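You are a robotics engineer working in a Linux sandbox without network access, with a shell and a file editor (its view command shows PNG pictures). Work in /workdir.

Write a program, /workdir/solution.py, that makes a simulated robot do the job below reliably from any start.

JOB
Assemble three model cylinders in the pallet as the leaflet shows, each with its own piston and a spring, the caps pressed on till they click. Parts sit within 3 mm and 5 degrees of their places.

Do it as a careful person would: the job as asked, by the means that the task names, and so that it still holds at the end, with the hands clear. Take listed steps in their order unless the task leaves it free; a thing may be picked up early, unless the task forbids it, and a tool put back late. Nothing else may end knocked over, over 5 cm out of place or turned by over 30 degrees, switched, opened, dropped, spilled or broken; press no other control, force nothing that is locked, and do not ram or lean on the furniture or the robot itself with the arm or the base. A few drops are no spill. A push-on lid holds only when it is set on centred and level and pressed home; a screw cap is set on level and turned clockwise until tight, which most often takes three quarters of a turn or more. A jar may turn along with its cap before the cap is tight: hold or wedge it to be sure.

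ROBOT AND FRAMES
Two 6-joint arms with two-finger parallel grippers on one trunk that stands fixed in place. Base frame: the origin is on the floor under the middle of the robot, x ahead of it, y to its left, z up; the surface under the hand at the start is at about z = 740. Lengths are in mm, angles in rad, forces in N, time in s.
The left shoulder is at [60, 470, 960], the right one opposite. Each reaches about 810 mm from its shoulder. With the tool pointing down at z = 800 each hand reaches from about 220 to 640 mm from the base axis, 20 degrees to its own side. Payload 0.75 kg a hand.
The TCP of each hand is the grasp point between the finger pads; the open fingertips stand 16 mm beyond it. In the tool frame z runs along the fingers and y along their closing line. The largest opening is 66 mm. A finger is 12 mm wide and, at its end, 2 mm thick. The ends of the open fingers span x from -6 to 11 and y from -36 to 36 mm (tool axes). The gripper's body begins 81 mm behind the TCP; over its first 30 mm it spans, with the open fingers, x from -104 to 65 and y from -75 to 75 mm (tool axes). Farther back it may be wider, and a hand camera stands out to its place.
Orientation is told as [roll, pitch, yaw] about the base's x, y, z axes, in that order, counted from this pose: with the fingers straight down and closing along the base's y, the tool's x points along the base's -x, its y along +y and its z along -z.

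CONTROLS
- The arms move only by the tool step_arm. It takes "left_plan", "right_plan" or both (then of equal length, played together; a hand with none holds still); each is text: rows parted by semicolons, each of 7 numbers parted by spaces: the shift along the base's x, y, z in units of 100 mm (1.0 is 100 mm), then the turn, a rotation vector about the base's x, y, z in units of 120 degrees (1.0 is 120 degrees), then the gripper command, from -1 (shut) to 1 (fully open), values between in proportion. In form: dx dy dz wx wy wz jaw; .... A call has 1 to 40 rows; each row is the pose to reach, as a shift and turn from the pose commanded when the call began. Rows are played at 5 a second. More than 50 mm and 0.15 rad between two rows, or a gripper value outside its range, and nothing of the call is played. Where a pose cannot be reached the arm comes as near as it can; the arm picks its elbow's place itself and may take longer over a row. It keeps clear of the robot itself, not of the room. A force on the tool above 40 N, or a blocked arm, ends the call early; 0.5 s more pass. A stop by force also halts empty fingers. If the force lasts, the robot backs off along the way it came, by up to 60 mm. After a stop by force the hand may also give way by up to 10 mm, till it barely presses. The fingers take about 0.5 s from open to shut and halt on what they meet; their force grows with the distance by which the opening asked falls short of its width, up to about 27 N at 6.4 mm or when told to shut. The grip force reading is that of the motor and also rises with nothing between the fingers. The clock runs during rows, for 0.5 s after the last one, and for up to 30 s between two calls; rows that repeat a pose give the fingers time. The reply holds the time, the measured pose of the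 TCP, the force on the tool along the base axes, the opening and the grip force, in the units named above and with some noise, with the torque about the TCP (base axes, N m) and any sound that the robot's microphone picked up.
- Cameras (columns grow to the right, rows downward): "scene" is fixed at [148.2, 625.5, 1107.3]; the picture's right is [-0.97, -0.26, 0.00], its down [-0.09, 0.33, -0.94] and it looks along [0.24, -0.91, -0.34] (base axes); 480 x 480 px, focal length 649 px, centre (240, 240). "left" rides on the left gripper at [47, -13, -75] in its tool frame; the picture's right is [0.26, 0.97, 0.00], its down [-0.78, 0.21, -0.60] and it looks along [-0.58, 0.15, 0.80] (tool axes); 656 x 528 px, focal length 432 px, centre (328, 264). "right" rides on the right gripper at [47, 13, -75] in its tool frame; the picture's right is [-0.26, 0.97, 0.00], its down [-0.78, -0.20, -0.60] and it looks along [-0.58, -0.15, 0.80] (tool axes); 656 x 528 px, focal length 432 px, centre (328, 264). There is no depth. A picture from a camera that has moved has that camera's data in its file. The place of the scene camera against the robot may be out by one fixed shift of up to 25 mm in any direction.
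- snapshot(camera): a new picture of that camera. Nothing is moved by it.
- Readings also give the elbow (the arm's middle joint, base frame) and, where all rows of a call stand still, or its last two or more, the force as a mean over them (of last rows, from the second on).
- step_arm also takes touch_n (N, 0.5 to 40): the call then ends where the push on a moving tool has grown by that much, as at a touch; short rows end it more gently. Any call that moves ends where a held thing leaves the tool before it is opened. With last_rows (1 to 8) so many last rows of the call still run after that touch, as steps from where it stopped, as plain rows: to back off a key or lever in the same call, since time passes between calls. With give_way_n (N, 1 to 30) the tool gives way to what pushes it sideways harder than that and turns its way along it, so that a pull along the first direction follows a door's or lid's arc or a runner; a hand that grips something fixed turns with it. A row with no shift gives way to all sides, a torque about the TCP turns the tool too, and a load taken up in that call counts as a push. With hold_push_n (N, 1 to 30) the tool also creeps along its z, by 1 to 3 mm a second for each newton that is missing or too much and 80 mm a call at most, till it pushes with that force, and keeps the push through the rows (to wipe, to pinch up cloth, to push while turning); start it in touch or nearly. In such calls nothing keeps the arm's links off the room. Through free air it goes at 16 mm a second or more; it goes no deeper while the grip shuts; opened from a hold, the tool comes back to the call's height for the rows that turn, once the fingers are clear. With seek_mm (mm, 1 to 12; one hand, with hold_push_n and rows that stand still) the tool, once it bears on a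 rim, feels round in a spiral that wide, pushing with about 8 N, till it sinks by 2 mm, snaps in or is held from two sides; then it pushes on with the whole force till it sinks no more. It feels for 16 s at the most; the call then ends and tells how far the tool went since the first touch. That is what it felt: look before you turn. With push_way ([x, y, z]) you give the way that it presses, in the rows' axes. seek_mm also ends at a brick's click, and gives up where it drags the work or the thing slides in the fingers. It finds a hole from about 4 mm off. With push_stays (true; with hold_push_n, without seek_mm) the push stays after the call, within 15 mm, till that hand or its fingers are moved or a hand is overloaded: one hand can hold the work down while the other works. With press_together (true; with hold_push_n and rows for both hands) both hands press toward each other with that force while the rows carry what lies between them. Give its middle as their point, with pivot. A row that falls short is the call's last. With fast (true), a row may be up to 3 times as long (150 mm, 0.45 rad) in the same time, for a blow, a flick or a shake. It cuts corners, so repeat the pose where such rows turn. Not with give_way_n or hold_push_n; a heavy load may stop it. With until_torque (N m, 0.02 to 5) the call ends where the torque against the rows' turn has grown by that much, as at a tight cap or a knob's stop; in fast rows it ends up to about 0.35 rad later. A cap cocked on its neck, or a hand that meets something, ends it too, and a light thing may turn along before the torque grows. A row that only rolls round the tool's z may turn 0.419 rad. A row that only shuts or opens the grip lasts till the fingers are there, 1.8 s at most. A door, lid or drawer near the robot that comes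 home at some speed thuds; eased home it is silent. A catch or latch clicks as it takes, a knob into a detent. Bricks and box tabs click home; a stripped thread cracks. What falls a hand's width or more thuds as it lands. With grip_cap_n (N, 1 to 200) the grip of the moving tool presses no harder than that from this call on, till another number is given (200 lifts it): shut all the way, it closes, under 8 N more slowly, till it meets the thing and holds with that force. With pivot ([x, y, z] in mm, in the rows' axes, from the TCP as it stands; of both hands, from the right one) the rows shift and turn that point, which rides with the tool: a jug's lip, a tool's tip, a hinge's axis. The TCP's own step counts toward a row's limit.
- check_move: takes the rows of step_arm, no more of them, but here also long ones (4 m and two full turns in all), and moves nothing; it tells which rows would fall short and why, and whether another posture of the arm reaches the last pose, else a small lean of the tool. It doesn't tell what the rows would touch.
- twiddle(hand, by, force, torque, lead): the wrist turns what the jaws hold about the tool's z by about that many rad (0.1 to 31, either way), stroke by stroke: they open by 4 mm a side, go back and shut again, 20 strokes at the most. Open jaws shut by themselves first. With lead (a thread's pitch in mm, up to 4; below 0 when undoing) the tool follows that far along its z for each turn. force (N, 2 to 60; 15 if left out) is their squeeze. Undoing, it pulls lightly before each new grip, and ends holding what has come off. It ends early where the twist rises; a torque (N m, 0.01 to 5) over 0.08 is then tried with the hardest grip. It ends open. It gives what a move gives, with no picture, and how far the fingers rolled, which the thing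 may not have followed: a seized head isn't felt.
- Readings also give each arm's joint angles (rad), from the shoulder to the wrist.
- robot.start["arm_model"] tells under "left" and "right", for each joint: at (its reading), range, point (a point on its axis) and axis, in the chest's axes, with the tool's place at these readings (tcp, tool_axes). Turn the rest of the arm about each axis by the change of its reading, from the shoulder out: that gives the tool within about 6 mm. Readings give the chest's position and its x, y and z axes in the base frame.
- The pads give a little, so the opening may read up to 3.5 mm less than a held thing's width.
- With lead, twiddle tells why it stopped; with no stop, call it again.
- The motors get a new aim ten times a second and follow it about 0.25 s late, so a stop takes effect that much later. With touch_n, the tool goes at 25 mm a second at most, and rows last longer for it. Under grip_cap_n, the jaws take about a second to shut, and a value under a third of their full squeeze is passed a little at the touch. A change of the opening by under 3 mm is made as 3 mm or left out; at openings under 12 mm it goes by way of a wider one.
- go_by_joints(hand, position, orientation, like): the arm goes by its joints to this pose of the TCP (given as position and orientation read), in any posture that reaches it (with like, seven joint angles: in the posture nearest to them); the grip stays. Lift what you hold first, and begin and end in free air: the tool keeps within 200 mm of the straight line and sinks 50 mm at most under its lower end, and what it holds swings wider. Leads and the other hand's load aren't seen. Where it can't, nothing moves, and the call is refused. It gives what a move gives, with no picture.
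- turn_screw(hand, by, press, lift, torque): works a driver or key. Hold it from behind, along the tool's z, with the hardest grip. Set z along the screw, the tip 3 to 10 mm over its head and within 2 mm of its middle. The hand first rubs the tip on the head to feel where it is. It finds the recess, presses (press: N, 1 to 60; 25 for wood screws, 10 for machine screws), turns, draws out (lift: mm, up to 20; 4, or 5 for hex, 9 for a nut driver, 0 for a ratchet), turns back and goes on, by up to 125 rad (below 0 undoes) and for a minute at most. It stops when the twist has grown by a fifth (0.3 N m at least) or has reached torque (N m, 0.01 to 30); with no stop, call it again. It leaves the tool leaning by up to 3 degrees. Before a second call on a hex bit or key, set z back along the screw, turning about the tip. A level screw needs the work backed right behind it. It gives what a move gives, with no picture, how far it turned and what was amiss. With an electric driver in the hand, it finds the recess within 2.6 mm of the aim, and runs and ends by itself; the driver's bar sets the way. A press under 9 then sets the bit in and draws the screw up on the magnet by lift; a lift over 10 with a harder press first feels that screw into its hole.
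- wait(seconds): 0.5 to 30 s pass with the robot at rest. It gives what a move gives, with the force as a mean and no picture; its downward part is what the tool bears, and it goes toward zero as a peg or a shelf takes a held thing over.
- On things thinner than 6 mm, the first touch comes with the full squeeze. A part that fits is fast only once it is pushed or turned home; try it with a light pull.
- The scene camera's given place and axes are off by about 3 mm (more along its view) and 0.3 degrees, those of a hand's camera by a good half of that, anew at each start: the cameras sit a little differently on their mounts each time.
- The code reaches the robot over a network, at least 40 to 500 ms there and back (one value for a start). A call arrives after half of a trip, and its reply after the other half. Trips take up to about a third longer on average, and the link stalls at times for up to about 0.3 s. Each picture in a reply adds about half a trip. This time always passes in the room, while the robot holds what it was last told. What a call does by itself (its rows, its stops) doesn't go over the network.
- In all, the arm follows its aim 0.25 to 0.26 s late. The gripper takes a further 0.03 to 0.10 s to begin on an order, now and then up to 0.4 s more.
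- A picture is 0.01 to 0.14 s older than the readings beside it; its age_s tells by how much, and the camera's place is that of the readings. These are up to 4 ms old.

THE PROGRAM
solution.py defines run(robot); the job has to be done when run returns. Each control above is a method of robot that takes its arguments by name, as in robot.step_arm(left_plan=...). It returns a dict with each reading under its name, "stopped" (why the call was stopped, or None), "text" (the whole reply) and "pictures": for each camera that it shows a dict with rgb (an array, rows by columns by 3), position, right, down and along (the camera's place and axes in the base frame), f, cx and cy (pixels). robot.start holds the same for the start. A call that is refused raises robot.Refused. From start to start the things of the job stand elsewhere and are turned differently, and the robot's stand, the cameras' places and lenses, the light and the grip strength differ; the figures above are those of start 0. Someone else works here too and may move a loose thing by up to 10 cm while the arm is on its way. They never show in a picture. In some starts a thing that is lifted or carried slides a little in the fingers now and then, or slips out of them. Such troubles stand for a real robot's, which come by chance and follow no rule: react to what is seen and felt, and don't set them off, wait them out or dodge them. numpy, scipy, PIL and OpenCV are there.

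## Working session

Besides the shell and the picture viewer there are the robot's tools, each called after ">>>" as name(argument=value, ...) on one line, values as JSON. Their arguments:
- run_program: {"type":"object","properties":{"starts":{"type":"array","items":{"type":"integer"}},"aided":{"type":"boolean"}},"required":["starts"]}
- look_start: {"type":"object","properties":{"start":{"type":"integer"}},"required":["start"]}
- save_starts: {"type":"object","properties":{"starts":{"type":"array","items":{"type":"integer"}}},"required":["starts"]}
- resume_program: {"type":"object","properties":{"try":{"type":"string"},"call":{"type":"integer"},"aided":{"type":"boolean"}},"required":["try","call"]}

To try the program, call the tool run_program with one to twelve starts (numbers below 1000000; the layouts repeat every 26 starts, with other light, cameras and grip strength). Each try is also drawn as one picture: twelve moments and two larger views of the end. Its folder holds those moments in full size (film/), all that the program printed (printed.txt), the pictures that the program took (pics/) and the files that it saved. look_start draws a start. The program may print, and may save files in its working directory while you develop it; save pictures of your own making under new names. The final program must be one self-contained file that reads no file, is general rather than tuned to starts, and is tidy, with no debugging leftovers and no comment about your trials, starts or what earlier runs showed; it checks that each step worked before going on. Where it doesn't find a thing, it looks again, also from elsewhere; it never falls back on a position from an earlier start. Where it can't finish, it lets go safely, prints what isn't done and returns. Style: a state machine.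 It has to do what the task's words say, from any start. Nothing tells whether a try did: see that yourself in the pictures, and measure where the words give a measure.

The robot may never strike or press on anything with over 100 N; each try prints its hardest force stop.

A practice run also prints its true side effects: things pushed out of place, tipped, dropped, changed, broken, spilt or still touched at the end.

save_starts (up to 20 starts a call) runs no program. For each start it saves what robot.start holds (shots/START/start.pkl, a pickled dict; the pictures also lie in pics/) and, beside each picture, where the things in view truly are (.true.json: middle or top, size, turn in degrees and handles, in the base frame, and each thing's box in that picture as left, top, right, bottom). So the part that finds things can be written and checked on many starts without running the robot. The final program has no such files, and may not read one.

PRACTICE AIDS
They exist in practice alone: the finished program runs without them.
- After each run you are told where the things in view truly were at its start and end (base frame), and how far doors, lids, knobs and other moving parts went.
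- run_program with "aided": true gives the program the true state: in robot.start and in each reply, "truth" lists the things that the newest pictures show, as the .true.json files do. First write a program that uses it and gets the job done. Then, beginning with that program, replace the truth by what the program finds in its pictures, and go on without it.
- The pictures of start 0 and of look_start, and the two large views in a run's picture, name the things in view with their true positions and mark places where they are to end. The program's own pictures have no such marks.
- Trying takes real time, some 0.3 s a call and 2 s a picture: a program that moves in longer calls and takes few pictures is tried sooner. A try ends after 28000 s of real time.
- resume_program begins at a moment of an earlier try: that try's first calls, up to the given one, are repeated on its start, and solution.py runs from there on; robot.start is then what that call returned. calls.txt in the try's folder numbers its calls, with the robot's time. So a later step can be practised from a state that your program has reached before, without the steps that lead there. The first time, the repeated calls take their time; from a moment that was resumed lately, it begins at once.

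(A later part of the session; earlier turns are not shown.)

View /tmp/v/bores.png

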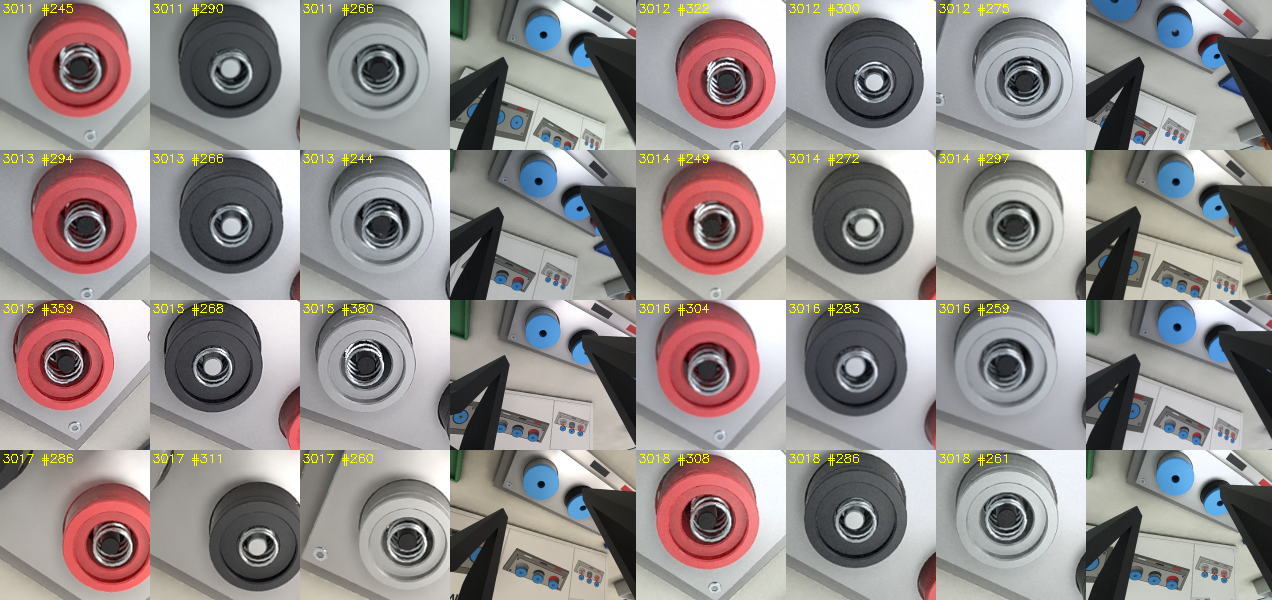

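>>> run_program(starts=[3019,3020,3021,3022,3023,3024,3025,3026])

```text
start 3019: the program ran to its end; ended at 1235 s after 358 calls; force stops 0; side effects: none; picture: runs/032_start3019/film.png
truly, at the start (base frame, mm): wide-bore body middle [404.0, 148.0, 757.0], turned 91.0 degrees; wide piston middle [337.0, 203.0, 754.0], turned 91.0 degrees; return spring middle [344.0, -344.0, 751.0], turned 92.0 degrees; narrow-bore body middle [403.0, 258.0, 757.0], turned 91.0 degrees; narrow piston middle [362.0, 146.0, 754.0], turned 82.0 degrees; return spring middle [360.0, -249.0, 751.0], turned 34.0 degrees; wide-bore body middle [404.0, 203.0, 757.0], turned 91.0 degrees; wide piston middle [336.0, 258.0, 754.0], turned 91.0 degrees; return spring middle [339.0, -306.0, 751.0], turned 59.0 degrees; cylinder cap middle [409.0, -287.0, 759.0], turned 92.0 degrees; cylinder cap middle [411.0, -342.0, 759.0], turned 92.0 degrees; cylinder cap middle [407.0, -232.0, 759.0], turned 92.0 degrees; assembly pallet middle [378.0, -40.0, 752.0], turned -90.0 degrees; upper coils middle [360.0, -249.0, 759.0], slid to 0.0 (shut 0.0, open 8.0); blue parts tray middle [372.0, 203.0, 746.0], turned -89.0 degrees; leaflet middle [614.0, -30.0, 873.0], turned -89.0 degrees
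truly, at the end (base frame, mm): wide-bore body middle [378.0, 24.0, 767.0], turned 78.0 degrees; wide piston middle [378.0, -104.0, 766.0], turned 43.0 degrees; narrow-bore body middle [378.0, -41.0, 767.0], turned 72.0 degrees; narrow piston middle [378.0, -41.0, 766.0], turned 75.0 degrees; wide-bore body middle [378.0, -104.0, 767.0], turned 81.0 degrees; wide piston middle [378.0, 24.0, 766.0], turned 76.0 degrees; cylinder cap middle [378.0, 24.0, 781.0], turned 103.0 degrees; cylinder cap middle [378.0, -104.0, 781.0], turned 121.0 degrees; cylinder cap middle [378.0, -41.0, 781.0], turned 112.0 degrees; shirt basket middle [500.0, 495.0, 765.0], turned -90.0 degrees; green parts tray middle [376.0, -289.0, 749.0], turned -88.0 degrees; blue t-shirt middle [502.0, -569.0, 780.0], its own corners (two of the hem, then the upper outer ends) [[546.0, -628.0, 745.0], [498.0, -592.0, 745.0], [509.0, -470.0, 745.0], [585.0, -608.0, 745.0]], the middle of its top edge [495.0, -544.0, 801.0], 17% lying open; shirt basket middle [500.0, -565.0, 765.0], turned -90.0 degrees; blue parts tray middle [372.0, 203.0, 746.0], turned -89.0 degrees; assembly pallet middle [378.0, -40.0, 752.0], turned -90.0 degrees; folded blue t-shirt middle [753.0, -533.0, 771.0], turned -89.0 degrees
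truly, parts that move: upper coils slides from 0 (shut) to 8 (open) mm: 0 at the start, 0 to 2.5 on the way, 2.4 at the end
All three cylinders are assembled.

start 3020: the program ran to its end; ended at 1672 s after 459 calls; force stops 0; side effects: none; picture: runs/032_start3020/film.png
truly, at the start (base frame, mm): wide-bore body middle [455.0, 0.0, 757.0], turned 90.0 degrees; wide piston middle [410.0, 34.0, 754.0], turned -91.0 degrees; return spring middle [387.0, -494.0, 751.0], turned 94.0 degrees; narrow-bore body middle [455.0, 110.0, 757.0], turned 90.0 degrees; narrow piston middle [388.0, 0.0, 754.0], turned 90.0 degrees; return spring middle [380.0, -384.0, 751.0], turned 94.0 degrees; wide-bore body middle [455.0, 55.0, 757.0], turned 90.0 degrees; wide piston middle [375.0, 113.0, 754.0], turned 169.0 degrees; return spring middle [383.0, -439.0, 751.0], turned 94.0 degrees; cylinder cap middle [450.0, -434.0, 759.0], turned 94.0 degrees; cylinder cap middle [454.0, -489.0, 759.0], turned 94.0 degrees; cylinder cap middle [446.0, -380.0, 759.0], turned 94.0 degrees; upper coils middle [380.0, -384.0, 759.0], slid to 0.0 (shut 0.0, open 8.0); assembly pallet middle [428.0, -190.0, 752.0], turned -90.0 degrees; upper coils middle [383.0, -439.0, 759.0], slid to 0.0 (shut 0.0, open 8.0); green parts tray middle [418.0, -437.0, 749.0], turned -86.0 degrees
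truly, at the end (base frame, mm): wide-bore body middle [428.0, -126.0, 767.0], turned 85.0 degrees; narrow-bore body middle [428.0, -190.0, 767.0], turned -72.0 degrees; wide-bore body middle [428.0, -254.0, 767.0], turned 69.0 degrees; cylinder cap middle [428.0, -254.0, 781.0], turned -146.0 degrees; cylinder cap middle [428.0, -190.0, 781.0], turned 134.0 degrees; cylinder cap middle [428.0, -126.0, 781.0], turned 140.0 degrees; green parts tray middle [415.0, -437.0, 749.0], turned -87.0 degrees; shirt basket middle [550.0, 345.0, 765.0], turned -90.0 degrees; assembly pallet middle [428.0, -190.0, 752.0], turned -90.0 degrees; blue t-shirt middle [552.0, -719.0, 780.0], its own corners (two of the hem, then the upper outer ends) [[596.0, -778.0, 745.0], [548.0, -742.0, 745.0], [559.0, -620.0, 745.0], [635.0, -758.0, 745.0]], the middle of its top edge [545.0, -694.0, 801.0], 17% lying open; shirt basket middle [550.0, -715.0, 765.0], turned -90.0 degrees; blue parts tray middle [423.0, 55.0, 746.0], turned -90.0 degrees; leaflet middle [684.0, -147.0, 873.0], turned -74.0 degrees
truly, parts that move: upper coils slides from 0 (shut) to 8 (open) mm: 0 at the start, 0 to 2.5 on the way, 2.4 at the end
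All three cylinders are assembled.

start 3021: the program ran to its end; ended at 1154 s after 345 calls; force stops 0; side effects: none; picture: runs/032_start3021/film.png
truly, at the start (base frame, mm): wide-bore body middle [457.0, 147.0, 757.0], turned 89.0 degrees; wide piston middle [378.0, 208.0, 754.0], turned -131.0 degrees; return spring middle [388.0, -340.0, 751.0], turned 90.0 degrees; narrow-bore body middle [459.0, 257.0, 757.0], turned 89.0 degrees; narrow piston middle [390.0, 148.0, 754.0], turned 89.0 degrees; return spring middle [388.0, -230.0, 751.0], turned 90.0 degrees; wide-bore body middle [458.0, 202.0, 757.0], turned 89.0 degrees; wide piston middle [392.0, 258.0, 754.0], turned 89.0 degrees; return spring middle [410.0, -303.0, 751.0], turned -33.0 degrees; cylinder cap middle [455.0, -285.0, 759.0], turned 90.0 degrees; cylinder cap middle [455.0, -340.0, 759.0], turned 90.0 degrees; cylinder cap middle [455.0, -230.0, 759.0], turned 90.0 degrees; assembly pallet middle [428.0, -40.0, 752.0], turned -90.0 degrees; upper coils middle [388.0, -230.0, 759.0], slid to 0.0 (shut 0.0, open 8.0); blue parts tray middle [426.0, 203.0, 746.0], turned -91.0 degrees; upper coils middle [410.0, -303.0, 759.0], slid to 0.0 (shut 0.0, open 8.0)
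truly, at the end (base frame, mm): narrow-bore body middle [428.0, -40.0, 767.0], turned 62.0 degrees; return spring middle [429.0, -102.0, 765.0], turned 98.0 degrees; wide-bore body middle [428.0, -103.0, 767.0], turned 94.0 degrees; wide piston middle [429.0, -103.0, 766.0], turned 33.0 degrees; cylinder cap middle [428.0, -40.0, 781.0], turned 99.0 degrees; cylinder cap middle [428.0, -103.0, 781.0], turned 124.0 degrees; cylinder cap middle [428.0, 25.0, 781.0], turned 130.0 degrees; green parts tray middle [421.0, -286.0, 749.0], turned -90.0 degrees; shirt basket middle [550.0, 495.0, 765.0], turned -90.0 degrees; blue t-shirt middle [552.0, -569.0, 780.0], its own corners (two of the hem, then the upper outer ends) [[597.0, -628.0, 745.0], [548.0, -592.0, 745.0], [559.0, -470.0, 745.0], [635.0, -608.0, 745.0]], the middle of its top edge [545.0, -544.0, 801.0], 17% lying open; shirt basket middle [550.0, -565.0, 765.0], turned -90.0 degrees; blue parts tray middle [426.0, 203.0, 746.0], turned -91.0 degrees; assembly pallet middle [428.0, -40.0, 752.0], turned -90.0 degrees
truly, parts that move: upper coils slides from 0 (shut) to 8 (open) mm: 0 at the start, 0 to 2.5 on the way, 2.4 at the end
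All three cylinders are assembled.

start 3022: the program ran to its end; ended at 1118 s after 331 calls; force stops 0; side effects: none; picture: runs/032_start3022/film.png
truly, at the start (base frame, mm): wide-bore body middle [409.0, 149.0, 757.0], turned 88.0 degrees; wide piston middle [344.0, 206.0, 754.0], turned 88.0 degrees; return spring middle [354.0, -316.0, 751.0], turned -120.0 degrees; narrow-bore body middle [413.0, 259.0, 757.0], turned 88.0 degrees; narrow piston middle [342.0, 151.0, 754.0], turned 88.0 degrees; return spring middle [330.0, -249.0, 751.0], turned 135.0 degrees; wide-bore body middle [411.0, 204.0, 757.0], turned 88.0 degrees; wide piston middle [346.0, 261.0, 754.0], turned 88.0 degrees; return spring middle [338.0, -285.0, 751.0], turned 90.0 degrees; cylinder cap middle [405.0, -285.0, 759.0], turned 90.0 degrees; cylinder cap middle [405.0, -340.0, 759.0], turned 90.0 degrees; cylinder cap middle [405.0, -230.0, 759.0], turned 90.0 degrees; assembly pallet middle [378.0, -40.0, 752.0], turned -90.0 degrees; upper coils middle [330.0, -249.0, 759.0], slid to 0.0 (shut 0.0, open 8.0); upper coils middle [338.0, -285.0, 759.0], slid to 0.0 (shut 0.0, open 8.0); green parts tray middle [373.0, -285.0, 749.0], turned -90.0 degrees
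truly, at the end (base frame, mm): wide-bore body middle [379.0, 24.0, 767.0], turned 71.0 degrees; wide piston middle [378.0, -104.0, 766.0], turned 52.0 degrees; narrow-bore body middle [378.0, -40.0, 767.0], turned 58.0 degrees; narrow piston middle [377.0, -40.0, 766.0], turned 80.0 degrees; wide-bore body middle [377.0, -104.0, 767.0], turned 77.0 degrees; wide piston middle [379.0, 24.0, 766.0], turned 68.0 degrees; cylinder cap middle [379.0, 24.0, 781.0], turned 102.0 degrees; cylinder cap middle [377.0, -104.0, 781.0], turned 120.0 degrees; cylinder cap middle [378.0, -40.0, 781.0], turned 107.0 degrees; green parts tray middle [371.0, -287.0, 749.0], turned -89.0 degrees; blue t-shirt middle [502.0, -569.0, 780.0], its own corners (two of the hem, then the upper outer ends) [[546.0, -628.0, 745.0], [498.0, -592.0, 745.0], [509.0, -470.0, 745.0], [585.0, -608.0, 745.0]], the middle of its top edge [495.0, -544.0, 801.0], 17% lying open; shirt basket middle [500.0, -565.0, 765.0], turned -90.0 degrees; blue parts tray middle [379.0, 205.0, 746.0], turned -92.0 degrees; assembly pallet middle [378.0, -40.0, 752.0], turned -90.0 degrees; folded blue t-shirt middle [753.0, -533.0, 771.0], turned -89.0 degrees
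truly, parts that move: upper coils slides from 0 (shut) to 8 (open) mm: 0 at the start, 0 to 2.5 on the way, 2.4 at the end
All three cylinders are assembled.

start 3023: the program ran to its end; ended at 1341 s after 375 calls; force stops 0; side effects: none; picture: runs/032_start3023/film.png
truly, at the start (base frame, mm): wide-bore body middle [417.0, 102.0, 757.0], turned 95.0 degrees; wide piston middle [346.0, 152.0, 754.0], turned 95.0 degrees; return spring middle [338.0, -390.0, 751.0], turned 90.0 degrees; narrow-bore body middle [408.0, 212.0, 757.0], turned 95.0 degrees; narrow piston middle [344.0, 113.0, 754.0], turned -169.0 degrees; return spring middle [338.0, -280.0, 751.0], turned 90.0 degrees; wide-bore body middle [412.0, 157.0, 757.0], turned 95.0 degrees; wide piston middle [341.0, 207.0, 754.0], turned 95.0 degrees; return spring middle [338.0, -313.0, 751.0], turned -29.0 degrees; cylinder cap middle [405.0, -335.0, 759.0], turned 90.0 degrees; cylinder cap middle [405.0, -390.0, 759.0], turned 90.0 degrees; cylinder cap middle [405.0, -280.0, 759.0], turned 90.0 degrees; blue parts tray middle [381.0, 155.0, 746.0], turned -85.0 degrees; assembly pallet middle [378.0, -90.0, 752.0], turned -90.0 degrees; upper coils middle [338.0, -280.0, 759.0], slid to 0.0 (shut 0.0, open 8.0); upper coils middle [338.0, -313.0, 759.0], slid to 0.0 (shut 0.0, open 8.0)
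truly, at the end (base frame, mm): wide-bore body middle [378.0, -26.0, 767.0], turned 78.0 degrees; wide piston middle [378.0, -154.0, 766.0], turned 62.0 degrees; narrow-bore body middle [378.0, -90.0, 767.0], turned 53.0 degrees; narrow piston middle [378.0, -90.0, 766.0], turned -173.0 degrees; wide-bore body middle [378.0, -154.0, 767.0], turned 18.0 degrees; wide piston middle [377.0, -26.0, 766.0], turned 82.0 degrees; cylinder cap middle [378.0, -26.0, 781.0], turned 109.0 degrees; cylinder cap middle [378.0, -154.0, 781.0], turned 123.0 degrees; cylinder cap middle [378.0, -90.0, 781.0], turned 111.0 degrees; green parts tray middle [371.0, -335.0, 749.0], turned -90.0 degrees; shirt basket middle [500.0, 445.0, 765.0], turned -90.0 degrees; blue t-shirt middle [502.0, -619.0, 780.0], its own corners (two of the hem, then the upper outer ends) [[547.0, -678.0, 745.0], [499.0, -642.0, 745.0], [509.0, -520.0, 745.0], [585.0, -658.0, 745.0]], the middle of its top edge [495.0, -594.0, 801.0], 17% lying open; shirt basket middle [500.0, -615.0, 765.0], turned -90.0 degrees; blue parts tray middle [381.0, 155.0, 746.0], turned -85.0 degrees; assembly pallet middle [378.0, -90.0, 752.0], turned -90.0 degrees; leaflet middle [646.0, -112.0, 873.0], turned -84.0 degrees
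truly, parts that move: upper coils slides from 0 (shut) to 8 (open) mm: 0 at the start, 0 to 2.5 on the way, 2.4 at the end
All three cylinders are assembled.

start 3024: the program ran to its end; ended at 1380 s after 375 calls; force stops 0; side effects: none; picture: runs/032_start3024/film.png
truly, at the start (base frame, mm): wide-bore body middle [456.0, 147.0, 757.0], turned 92.0 degrees; wide piston middle [387.0, 199.0, 754.0], turned 92.0 degrees; return spring middle [387.0, -339.0, 751.0], turned 87.0 degrees; narrow-bore body middle [452.0, 257.0, 757.0], turned 92.0 degrees; narrow piston middle [376.0, 163.0, 754.0], turned -51.0 degrees; return spring middle [392.0, -229.0, 751.0], turned 87.0 degrees; wide-bore body middle [454.0, 202.0, 757.0], turned 92.0 degrees; wide piston middle [386.0, 254.0, 754.0], turned 92.0 degrees; return spring middle [399.0, -264.0, 751.0], turned 65.0 degrees; cylinder cap middle [456.0, -288.0, 759.0], turned 87.0 degrees; cylinder cap middle [453.0, -343.0, 759.0], turned 87.0 degrees; cylinder cap middle [459.0, -233.0, 759.0], turned 87.0 degrees; assembly pallet middle [428.0, -40.0, 752.0], turned -90.0 degrees; upper coils middle [392.0, -229.0, 759.0], slid to 0.0 (shut 0.0, open 8.0); blue parts tray middle [422.0, 200.0, 746.0], turned -88.0 degrees; upper coils middle [399.0, -264.0, 759.0], slid to 0.0 (shut 0.0, open 8.0)
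truly, at the end (base frame, mm): wide-bore body middle [428.0, 24.0, 767.0], turned 80.0 degrees; narrow-bore body middle [428.0, -40.0, 767.0], turned 61.0 degrees; return spring middle [427.0, -105.0, 765.0], turned 96.0 degrees; wide-bore body middle [428.0, -104.0, 767.0], turned -76.0 degrees; wide piston middle [428.0, -104.0, 766.0], turned 42.0 degrees; cylinder cap middle [428.0, -40.0, 781.0], turned -14.0 degrees; cylinder cap middle [428.0, -104.0, 781.0], turned 114.0 degrees; cylinder cap middle [428.0, 24.0, 781.0], turned 109.0 degrees; green parts tray middle [423.0, -286.0, 749.0], turned -93.0 degrees; shirt basket middle [550.0, 495.0, 765.0], turned -90.0 degrees; blue t-shirt middle [552.0, -569.0, 780.0], its own corners (two of the hem, then the upper outer ends) [[596.0, -628.0, 745.0], [548.0, -592.0, 745.0], [559.0, -470.0, 745.0], [635.0, -608.0, 745.0]], the middle of its top edge [545.0, -544.0, 801.0], 17% lying open; shirt basket middle [550.0, -565.0, 765.0], turned -90.0 degrees; blue parts tray middle [422.0, 200.0, 746.0], turned -88.0 degrees; assembly pallet middle [428.0, -40.0, 752.0], turned -90.0 degrees
truly, parts that move: upper coils slides from 0 (shut) to 8 (open) mm: 0 at the start, 0 to 2.5 on the way, 2.4 at the end
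All three cylinders are assembled.

start 3025: the program ran to its end; ended at 1305 s after 368 calls; force stops 0; side effects: none; picture: runs/032_start3025/film.png
truly, at the start (base frame, mm): wide-bore body middle [405.0, 50.0, 757.0], turned 90.0 degrees; wide piston middle [338.0, 105.0, 754.0], turned 90.0 degrees; return spring middle [338.0, -440.0, 751.0], turned 90.0 degrees; narrow-bore body middle [405.0, 160.0, 757.0], turned 90.0 degrees; narrow piston middle [338.0, 50.0, 754.0], turned 90.0 degrees; return spring middle [338.0, -330.0, 751.0], turned 90.0 degrees; wide-bore body middle [405.0, 105.0, 757.0], turned 90.0 degrees; wide piston middle [338.0, 160.0, 754.0], turned 90.0 degrees; return spring middle [338.0, -385.0, 751.0], turned 90.0 degrees; cylinder cap middle [405.0, -385.0, 759.0], turned 90.0 degrees; cylinder cap middle [405.0, -440.0, 759.0], turned 90.0 degrees; cylinder cap middle [405.0, -330.0, 759.0], turned 90.0 degrees; blue parts tray middle [373.0, 105.0, 746.0], turned -90.0 degrees; assembly pallet middle [378.0, -140.0, 752.0], turned -90.0 degrees; upper coils middle [338.0, -330.0, 759.0], slid to 0.0 (shut 0.0, open 8.0); upper coils middle [338.0, -385.0, 759.0], slid to 0.0 (shut 0.0, open 8.0)
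truly, at the end (base frame, mm): wide-bore body middle [378.0, -76.0, 767.0], turned 79.0 degrees; wide piston middle [378.0, -204.0, 766.0], turned 67.0 degrees; narrow-bore body middle [378.0, -140.0, 767.0], turned 4.0 degrees; narrow piston middle [378.0, -140.0, 766.0], turned 78.0 degrees; wide-bore body middle [378.0, -204.0, 767.0], turned 55.0 degrees; wide piston middle [378.0, -76.0, 766.0], turned 81.0 degrees; cylinder cap middle [378.0, -76.0, 781.0], turned 144.0 degrees; cylinder cap middle [378.0, -204.0, 781.0], turned 125.0 degrees; cylinder cap middle [378.0, -140.0, 781.0], turned 100.0 degrees; green parts tray middle [372.0, -386.0, 749.0], turned -90.0 degrees; shirt basket middle [500.0, 395.0, 765.0], turned -90.0 degrees; blue t-shirt middle [502.0, -669.0, 780.0], its own corners (two of the hem, then the upper outer ends) [[546.0, -728.0, 745.0], [498.0, -692.0, 745.0], [509.0, -570.0, 745.0], [585.0, -708.0, 745.0]], the middle of its top edge [495.0, -644.0, 801.0], 17% lying open; shirt basket middle [500.0, -665.0, 765.0], turned -90.0 degrees; assembly pallet middle [378.0, -140.0, 752.0], turned -90.0 degrees; blue parts tray middle [373.0, 105.0, 746.0], turned -90.0 degrees; leaflet middle [597.0, -118.0, 873.0], turned -95.0 degrees
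truly, parts that move: upper coils slides from 0 (shut) to 8 (open) mm: 0 at the start, 0 to 2.5 on the way, 2.4 at the end
All three cylinders are assembled.

start 3026: the program ran to its end; ended at 1222 s after 367 calls; force stops 0; side effects: none; picture: runs/032_start3026/film.png
truly, at the start (base frame, mm): wide-bore body middle [504.0, 150.0, 757.0], turned 91.0 degrees; wide piston middle [436.0, 204.0, 754.0], turned 91.0 degrees; return spring middle [434.0, -319.0, 751.0], turned 120.0 degrees; narrow-bore body middle [502.0, 260.0, 757.0], turned 91.0 degrees; narrow piston middle [437.0, 149.0, 754.0], turned 91.0 degrees; return spring middle [438.0, -230.0, 751.0], turned 90.0 degrees; wide-bore body middle [503.0, 205.0, 757.0], turned 91.0 degrees; wide piston middle [427.0, 263.0, 754.0], turned -78.0 degrees; cylinder cap middle [505.0, -285.0, 759.0], turned 90.0 degrees; cylinder cap middle [505.0, -340.0, 759.0], turned 90.0 degrees; cylinder cap middle [505.0, -230.0, 759.0], turned 90.0 degrees; upper coils middle [438.0, -230.0, 759.0], slid to 0.0 (shut 0.0, open 8.0); assembly pallet middle [478.0, -40.0, 752.0], turned -90.0 degrees; upper coils middle [434.0, -319.0, 759.0], slid to 0.0 (shut 0.0, open 8.0); green parts tray middle [473.0, -285.0, 749.0], turned -90.0 degrees; blue parts tray middle [471.0, 204.0, 746.0], turned -89.0 degrees
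truly, at the end (base frame, mm): wide-bore body middle [478.0, 24.0, 767.0], turned 82.0 degrees; narrow-bore body middle [478.0, -41.0, 767.0], turned 66.0 degrees; narrow piston middle [477.0, -40.0, 766.0], turned 83.0 degrees; wide-bore body middle [478.0, -104.0, 767.0], turned 6.0 degrees; wide piston middle [478.0, 23.0, 766.0], turned -92.0 degrees; cylinder cap middle [478.0, -41.0, 781.0], turned 98.0 degrees; cylinder cap middle [478.0, -104.0, 781.0], turned 117.0 degrees; cylinder cap middle [478.0, 24.0, 781.0], turned 96.0 degrees; green parts tray middle [471.0, -286.0, 749.0], turned -90.0 degrees; blue parts tray middle [471.0, 204.0, 746.0], turned -89.0 degrees; blue t-shirt middle [602.0, -569.0, 780.0], its own corners (two of the hem, then the upper outer ends) [[646.0, -628.0, 745.0], [598.0, -592.0, 745.0], [609.0, -470.0, 745.0], [685.0, -608.0, 745.0]], the middle of its top edge [595.0, -544.0, 801.0], 17% lying open; shirt basket middle [600.0, -565.0, 765.0], turned -90.0 degrees; assembly pallet middle [478.0, -40.0, 752.0], turned -90.0 degrees
truly, parts that move: upper coils slides from 0 (shut) to 8 (open) mm: 0 at the start, 0 to 2.5 on the way, 2.4 at the end
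All three cylinders are assembled.
```

```bash
cd /workdir && cmp solution.py dev/solution_031.py && echo same && python3 dev/bores.py 032 3019:378,-40 3020:428,-190 3021:428,-40 3022:378,-40 3023:378,-90 3024:428,-40 3025:378,-140 3026:478,-40; ls runs/032_start3020 runs/032_start3020/film; cat runs/032_start30*/printed.txt
```

```text
same
runs/032_start3020:
calls.txt
film
film.png
pics
printed.txt
solution.py

runs/032_start3020/film:
00_0s.png
01_95s.png
02_135s.png
03_197s.png
04_293s.png
05_363s.png
06_542s.png
07_684s.png
08_945s.png
09_1326s.png
10_1473s.png
11_1672s.png
All three cylinders are assembled.
All three cylinders are assembled.
All three cylinders are assembled.
All three cylinders are assembled.
All three cylinders are assembled.
All three cylinders are assembled.
All three cylinders are assembled.
All three cylinders are assembled.
```

View /tmp/v/bores.png

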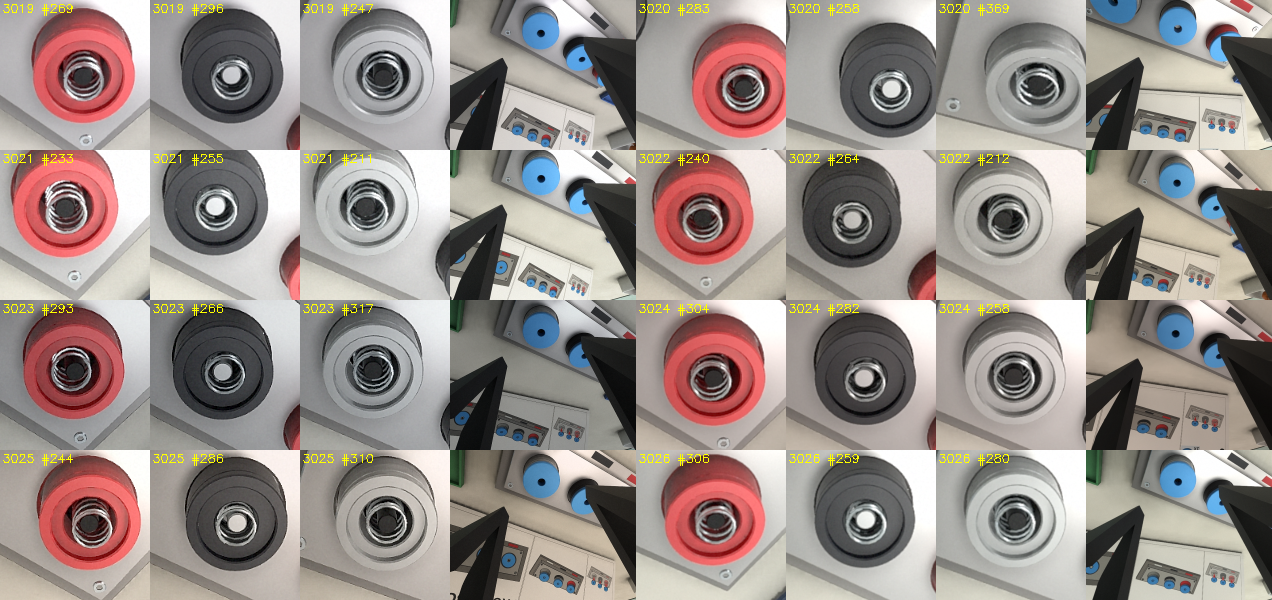

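View /workdir/runs/032_start3020/film.png

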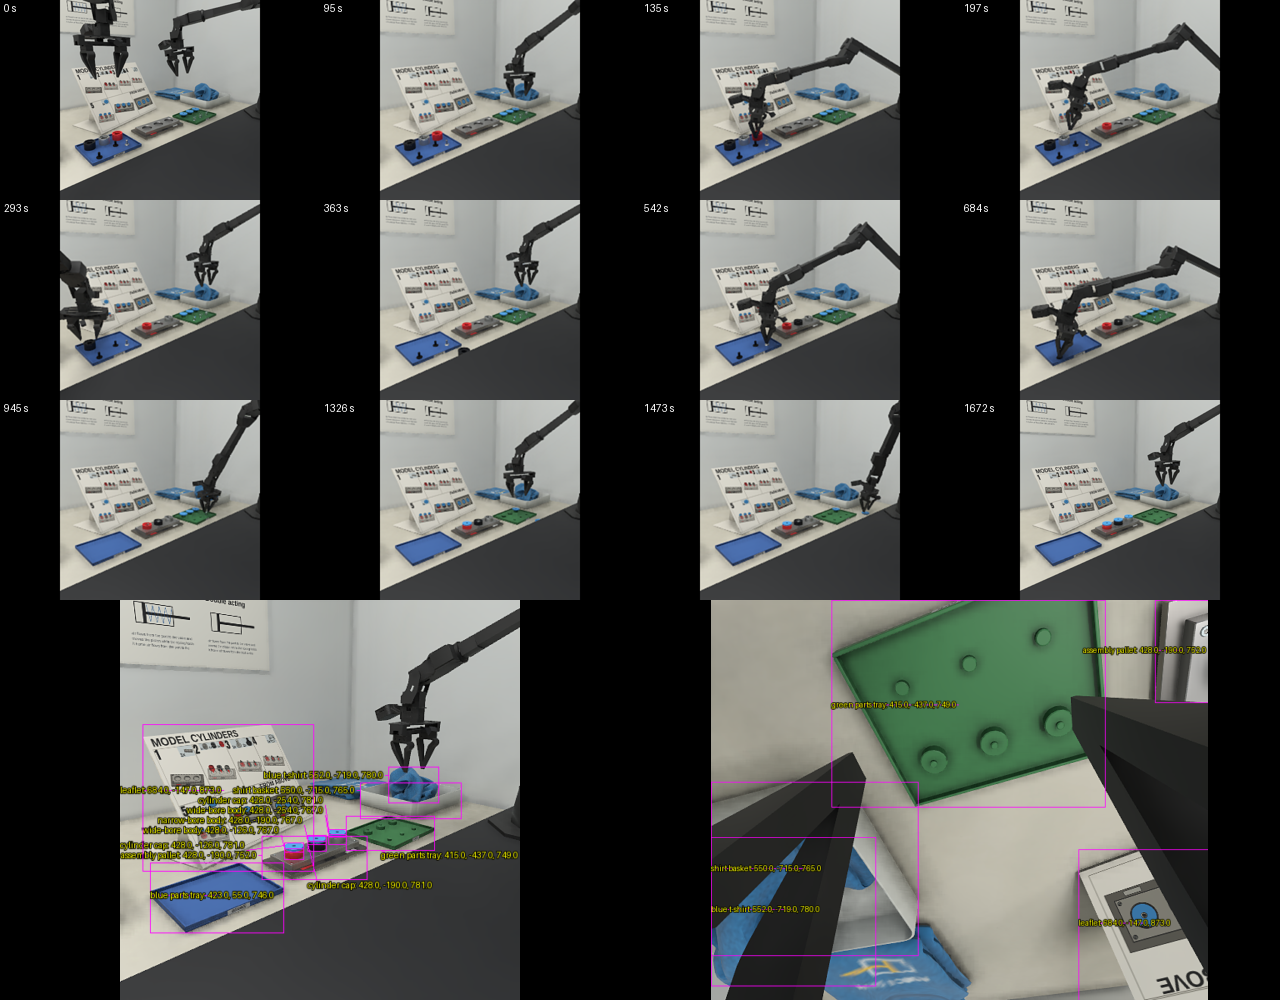

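```bash
cd /workdir && head -c 1500 runs/032_start3020/calls.txt; echo; echo ....; awk 'NR>=335 && NR<=430' runs/032_start3020/calls.txt | cut -c1-170
```

```text
1 3.5 s step_arm
2 7.2 s step_arm
3 7.2 s snapshot
4 23.3 s step_arm
5 27.0 s step_arm
6 27.1 s snapshot
7 44.5 s step_arm
8 44.6 s snapshot
9 50.8 s step_arm
10 54.5 s step_arm
11 54.5 s snapshot
12 71.5 s step_arm
13 74.8 s step_arm
14 74.9 s snapshot
15 95.3 s step_arm
16 95.4 s snapshot
17 100.2 s step_arm
18 100.2 s snapshot
19 108.9 s step_arm
20 108.9 s snapshot
21 112.0 s step_arm
22 118.8 s step_arm
23 118.9 s snapshot
24 127.7 s step_arm
25 134.5 s step_arm
26 141.4 s step_arm
27 143.0 s step_arm
28 145.0 s step_arm
29 145.0 s snapshot
30 152.0 s step_arm
31 152.0 s snapshot
32 155.1 s step_arm
33 161.9 s step_arm
34 162.0 s snapshot
35 170.0 s step_arm
36 170.1 s snapshot
37 175.2 s step_arm
38 180.9 s step_arm
39 186.6 s step_arm
40 188.0 s step_arm
41 190.0 s step_arm
42 191.6 s step_arm
43 191.7 s snapshot
44 197.5 s step_arm
45 197.5 s snapshot
46 200.4 s step_arm
47 207.3 s step_arm
48 207.3 s snapshot
49 216.2 s step_arm
50 223.0 s step_arm
51 229.9 s step_arm
52 231.4 s step_arm
53 233.5 s step_arm
54 233.5 s snapshot
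55 243.0 s step_arm
56 243.1 s snapshot
57 245.9 s step_arm
58 252.8 s step_arm
59 252.9 s snapshot
60 261.0 s step_arm
61 261.1 s snapshot
62 266.1 s step_arm
63 271.8 s step_arm
64 273.2 s step_arm
65 275.2 s step_arm
66 276.8 s step_arm
67 276.9 s snapshot
68 284.3 s step_arm
69 289.6 s step_arm
70 289.7 s snapshot
71 292.7 s step_arm
72 299.6 s step_arm
73 299.6 s snapshot
74 308.6 s step_arm
75 315.5 s step_arm
76 322.4 s step_arm
77 323.9
....
335 1220.9 s step_arm
336 1222.5 s step_arm
337 1224.6 s step_arm
338 1226.2 s step_arm
339 1226.2 s snapshot
340 1230.6 s step_arm
341 1230.6 s snapshot
342 1248.8 s step_arm
343 1252.5 s step_arm
344 1252.5 s snapshot
345 1268.5 s step_arm
346 1271.9 s step_arm
347 1272.0 s snapshot
348 1283.1 s step_arm
349 1283.2 s snapshot
350 1289.1 s step_arm
351 1292.8 s step_arm
352 1292.8 s snapshot
353 1308.7 s step_arm
354 1311.9 s step_arm
355 1312.0 s snapshot
356 1326.3 s step_arm
357 1326.4 s snapshot
358 1330.7 s step_arm
359 1330.8 s snapshot
360 1340.1 s step_arm
361 1340.1 s snapshot
362 1354.3 s step_arm
363 1354.3 s snapshot
364 1375.9 s step_arm
365 1376.0 s snapshot
366 1381.0 s step_arm
367 1381.0 s snapshot
368 1384.4 s step_arm
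369 1391.2 s step_arm
370 1391.3 s snapshot
371 1398.5 s step_arm
372 1405.4 s step_arm
373 1412.2 s step_arm
374 1413.8 s step_arm
375 1415.8 s step_arm
376 1415.9 s snapshot
377 1426.6 s step_arm
378 1427.6 s step_arm
379 1427.6 s snapshot
380 1430.8 s step_arm
381 1437.6 s step_arm
382 1443.3 s step_arm
383 1444.7 s step_arm
384 1446.7 s step_arm
385 1448.3 s step_arm
386 1448.4 s snapshot
387 1455.2 s step_arm
388 1455.3 s snapshot
389 1469.5 s step_arm
390 1469.6 s snapshot
391 1473.5 s step_arm
392 1480.3 s step_arm
393 1480.3 s snapshot
394 1486.3 s step_arm
395 1487.9 s step_arm
396 1489.9 s step_arm
397 1490.0 s snapshot
398 1498.3 s step_arm
399 1498.4 s snapshot
400 1501.0 s step_arm
401 1507.9 s step_arm
402 1507.9 s snapshot
403 1515.9 s step_arm
404 1516.0 s snapshot
405 1524.3 s step_arm
406 1524.4 s snapshot
407 1529.0 s step_arm
408 1530.6 s step_arm
409 1532.6 s step_arm
410 1534.2 s step_arm
411 1534.3 s snapshot
412 1537.0 s step_arm
413 1543.9 s step_arm
414 1544.0 s snapshot
415 1550.2 s step_arm
416 1552.2 s step_arm
417 1554.2 s step_arm
418 1556.2 s step_arm
419 1558.2 s step_arm
420 1560.1 s step_arm
421 1562.1 s step_arm
422 1564.1 s step_arm
423 1565.9 s step_arm
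424 1566.0 s snapshot
425 1571.5 s step_arm
426 1571.6 s snapshot
427 1574.4 s step_arm
428 1581.3 s step_arm
429 1581.3 s snapshot
430 1587.7 s step_arm
```

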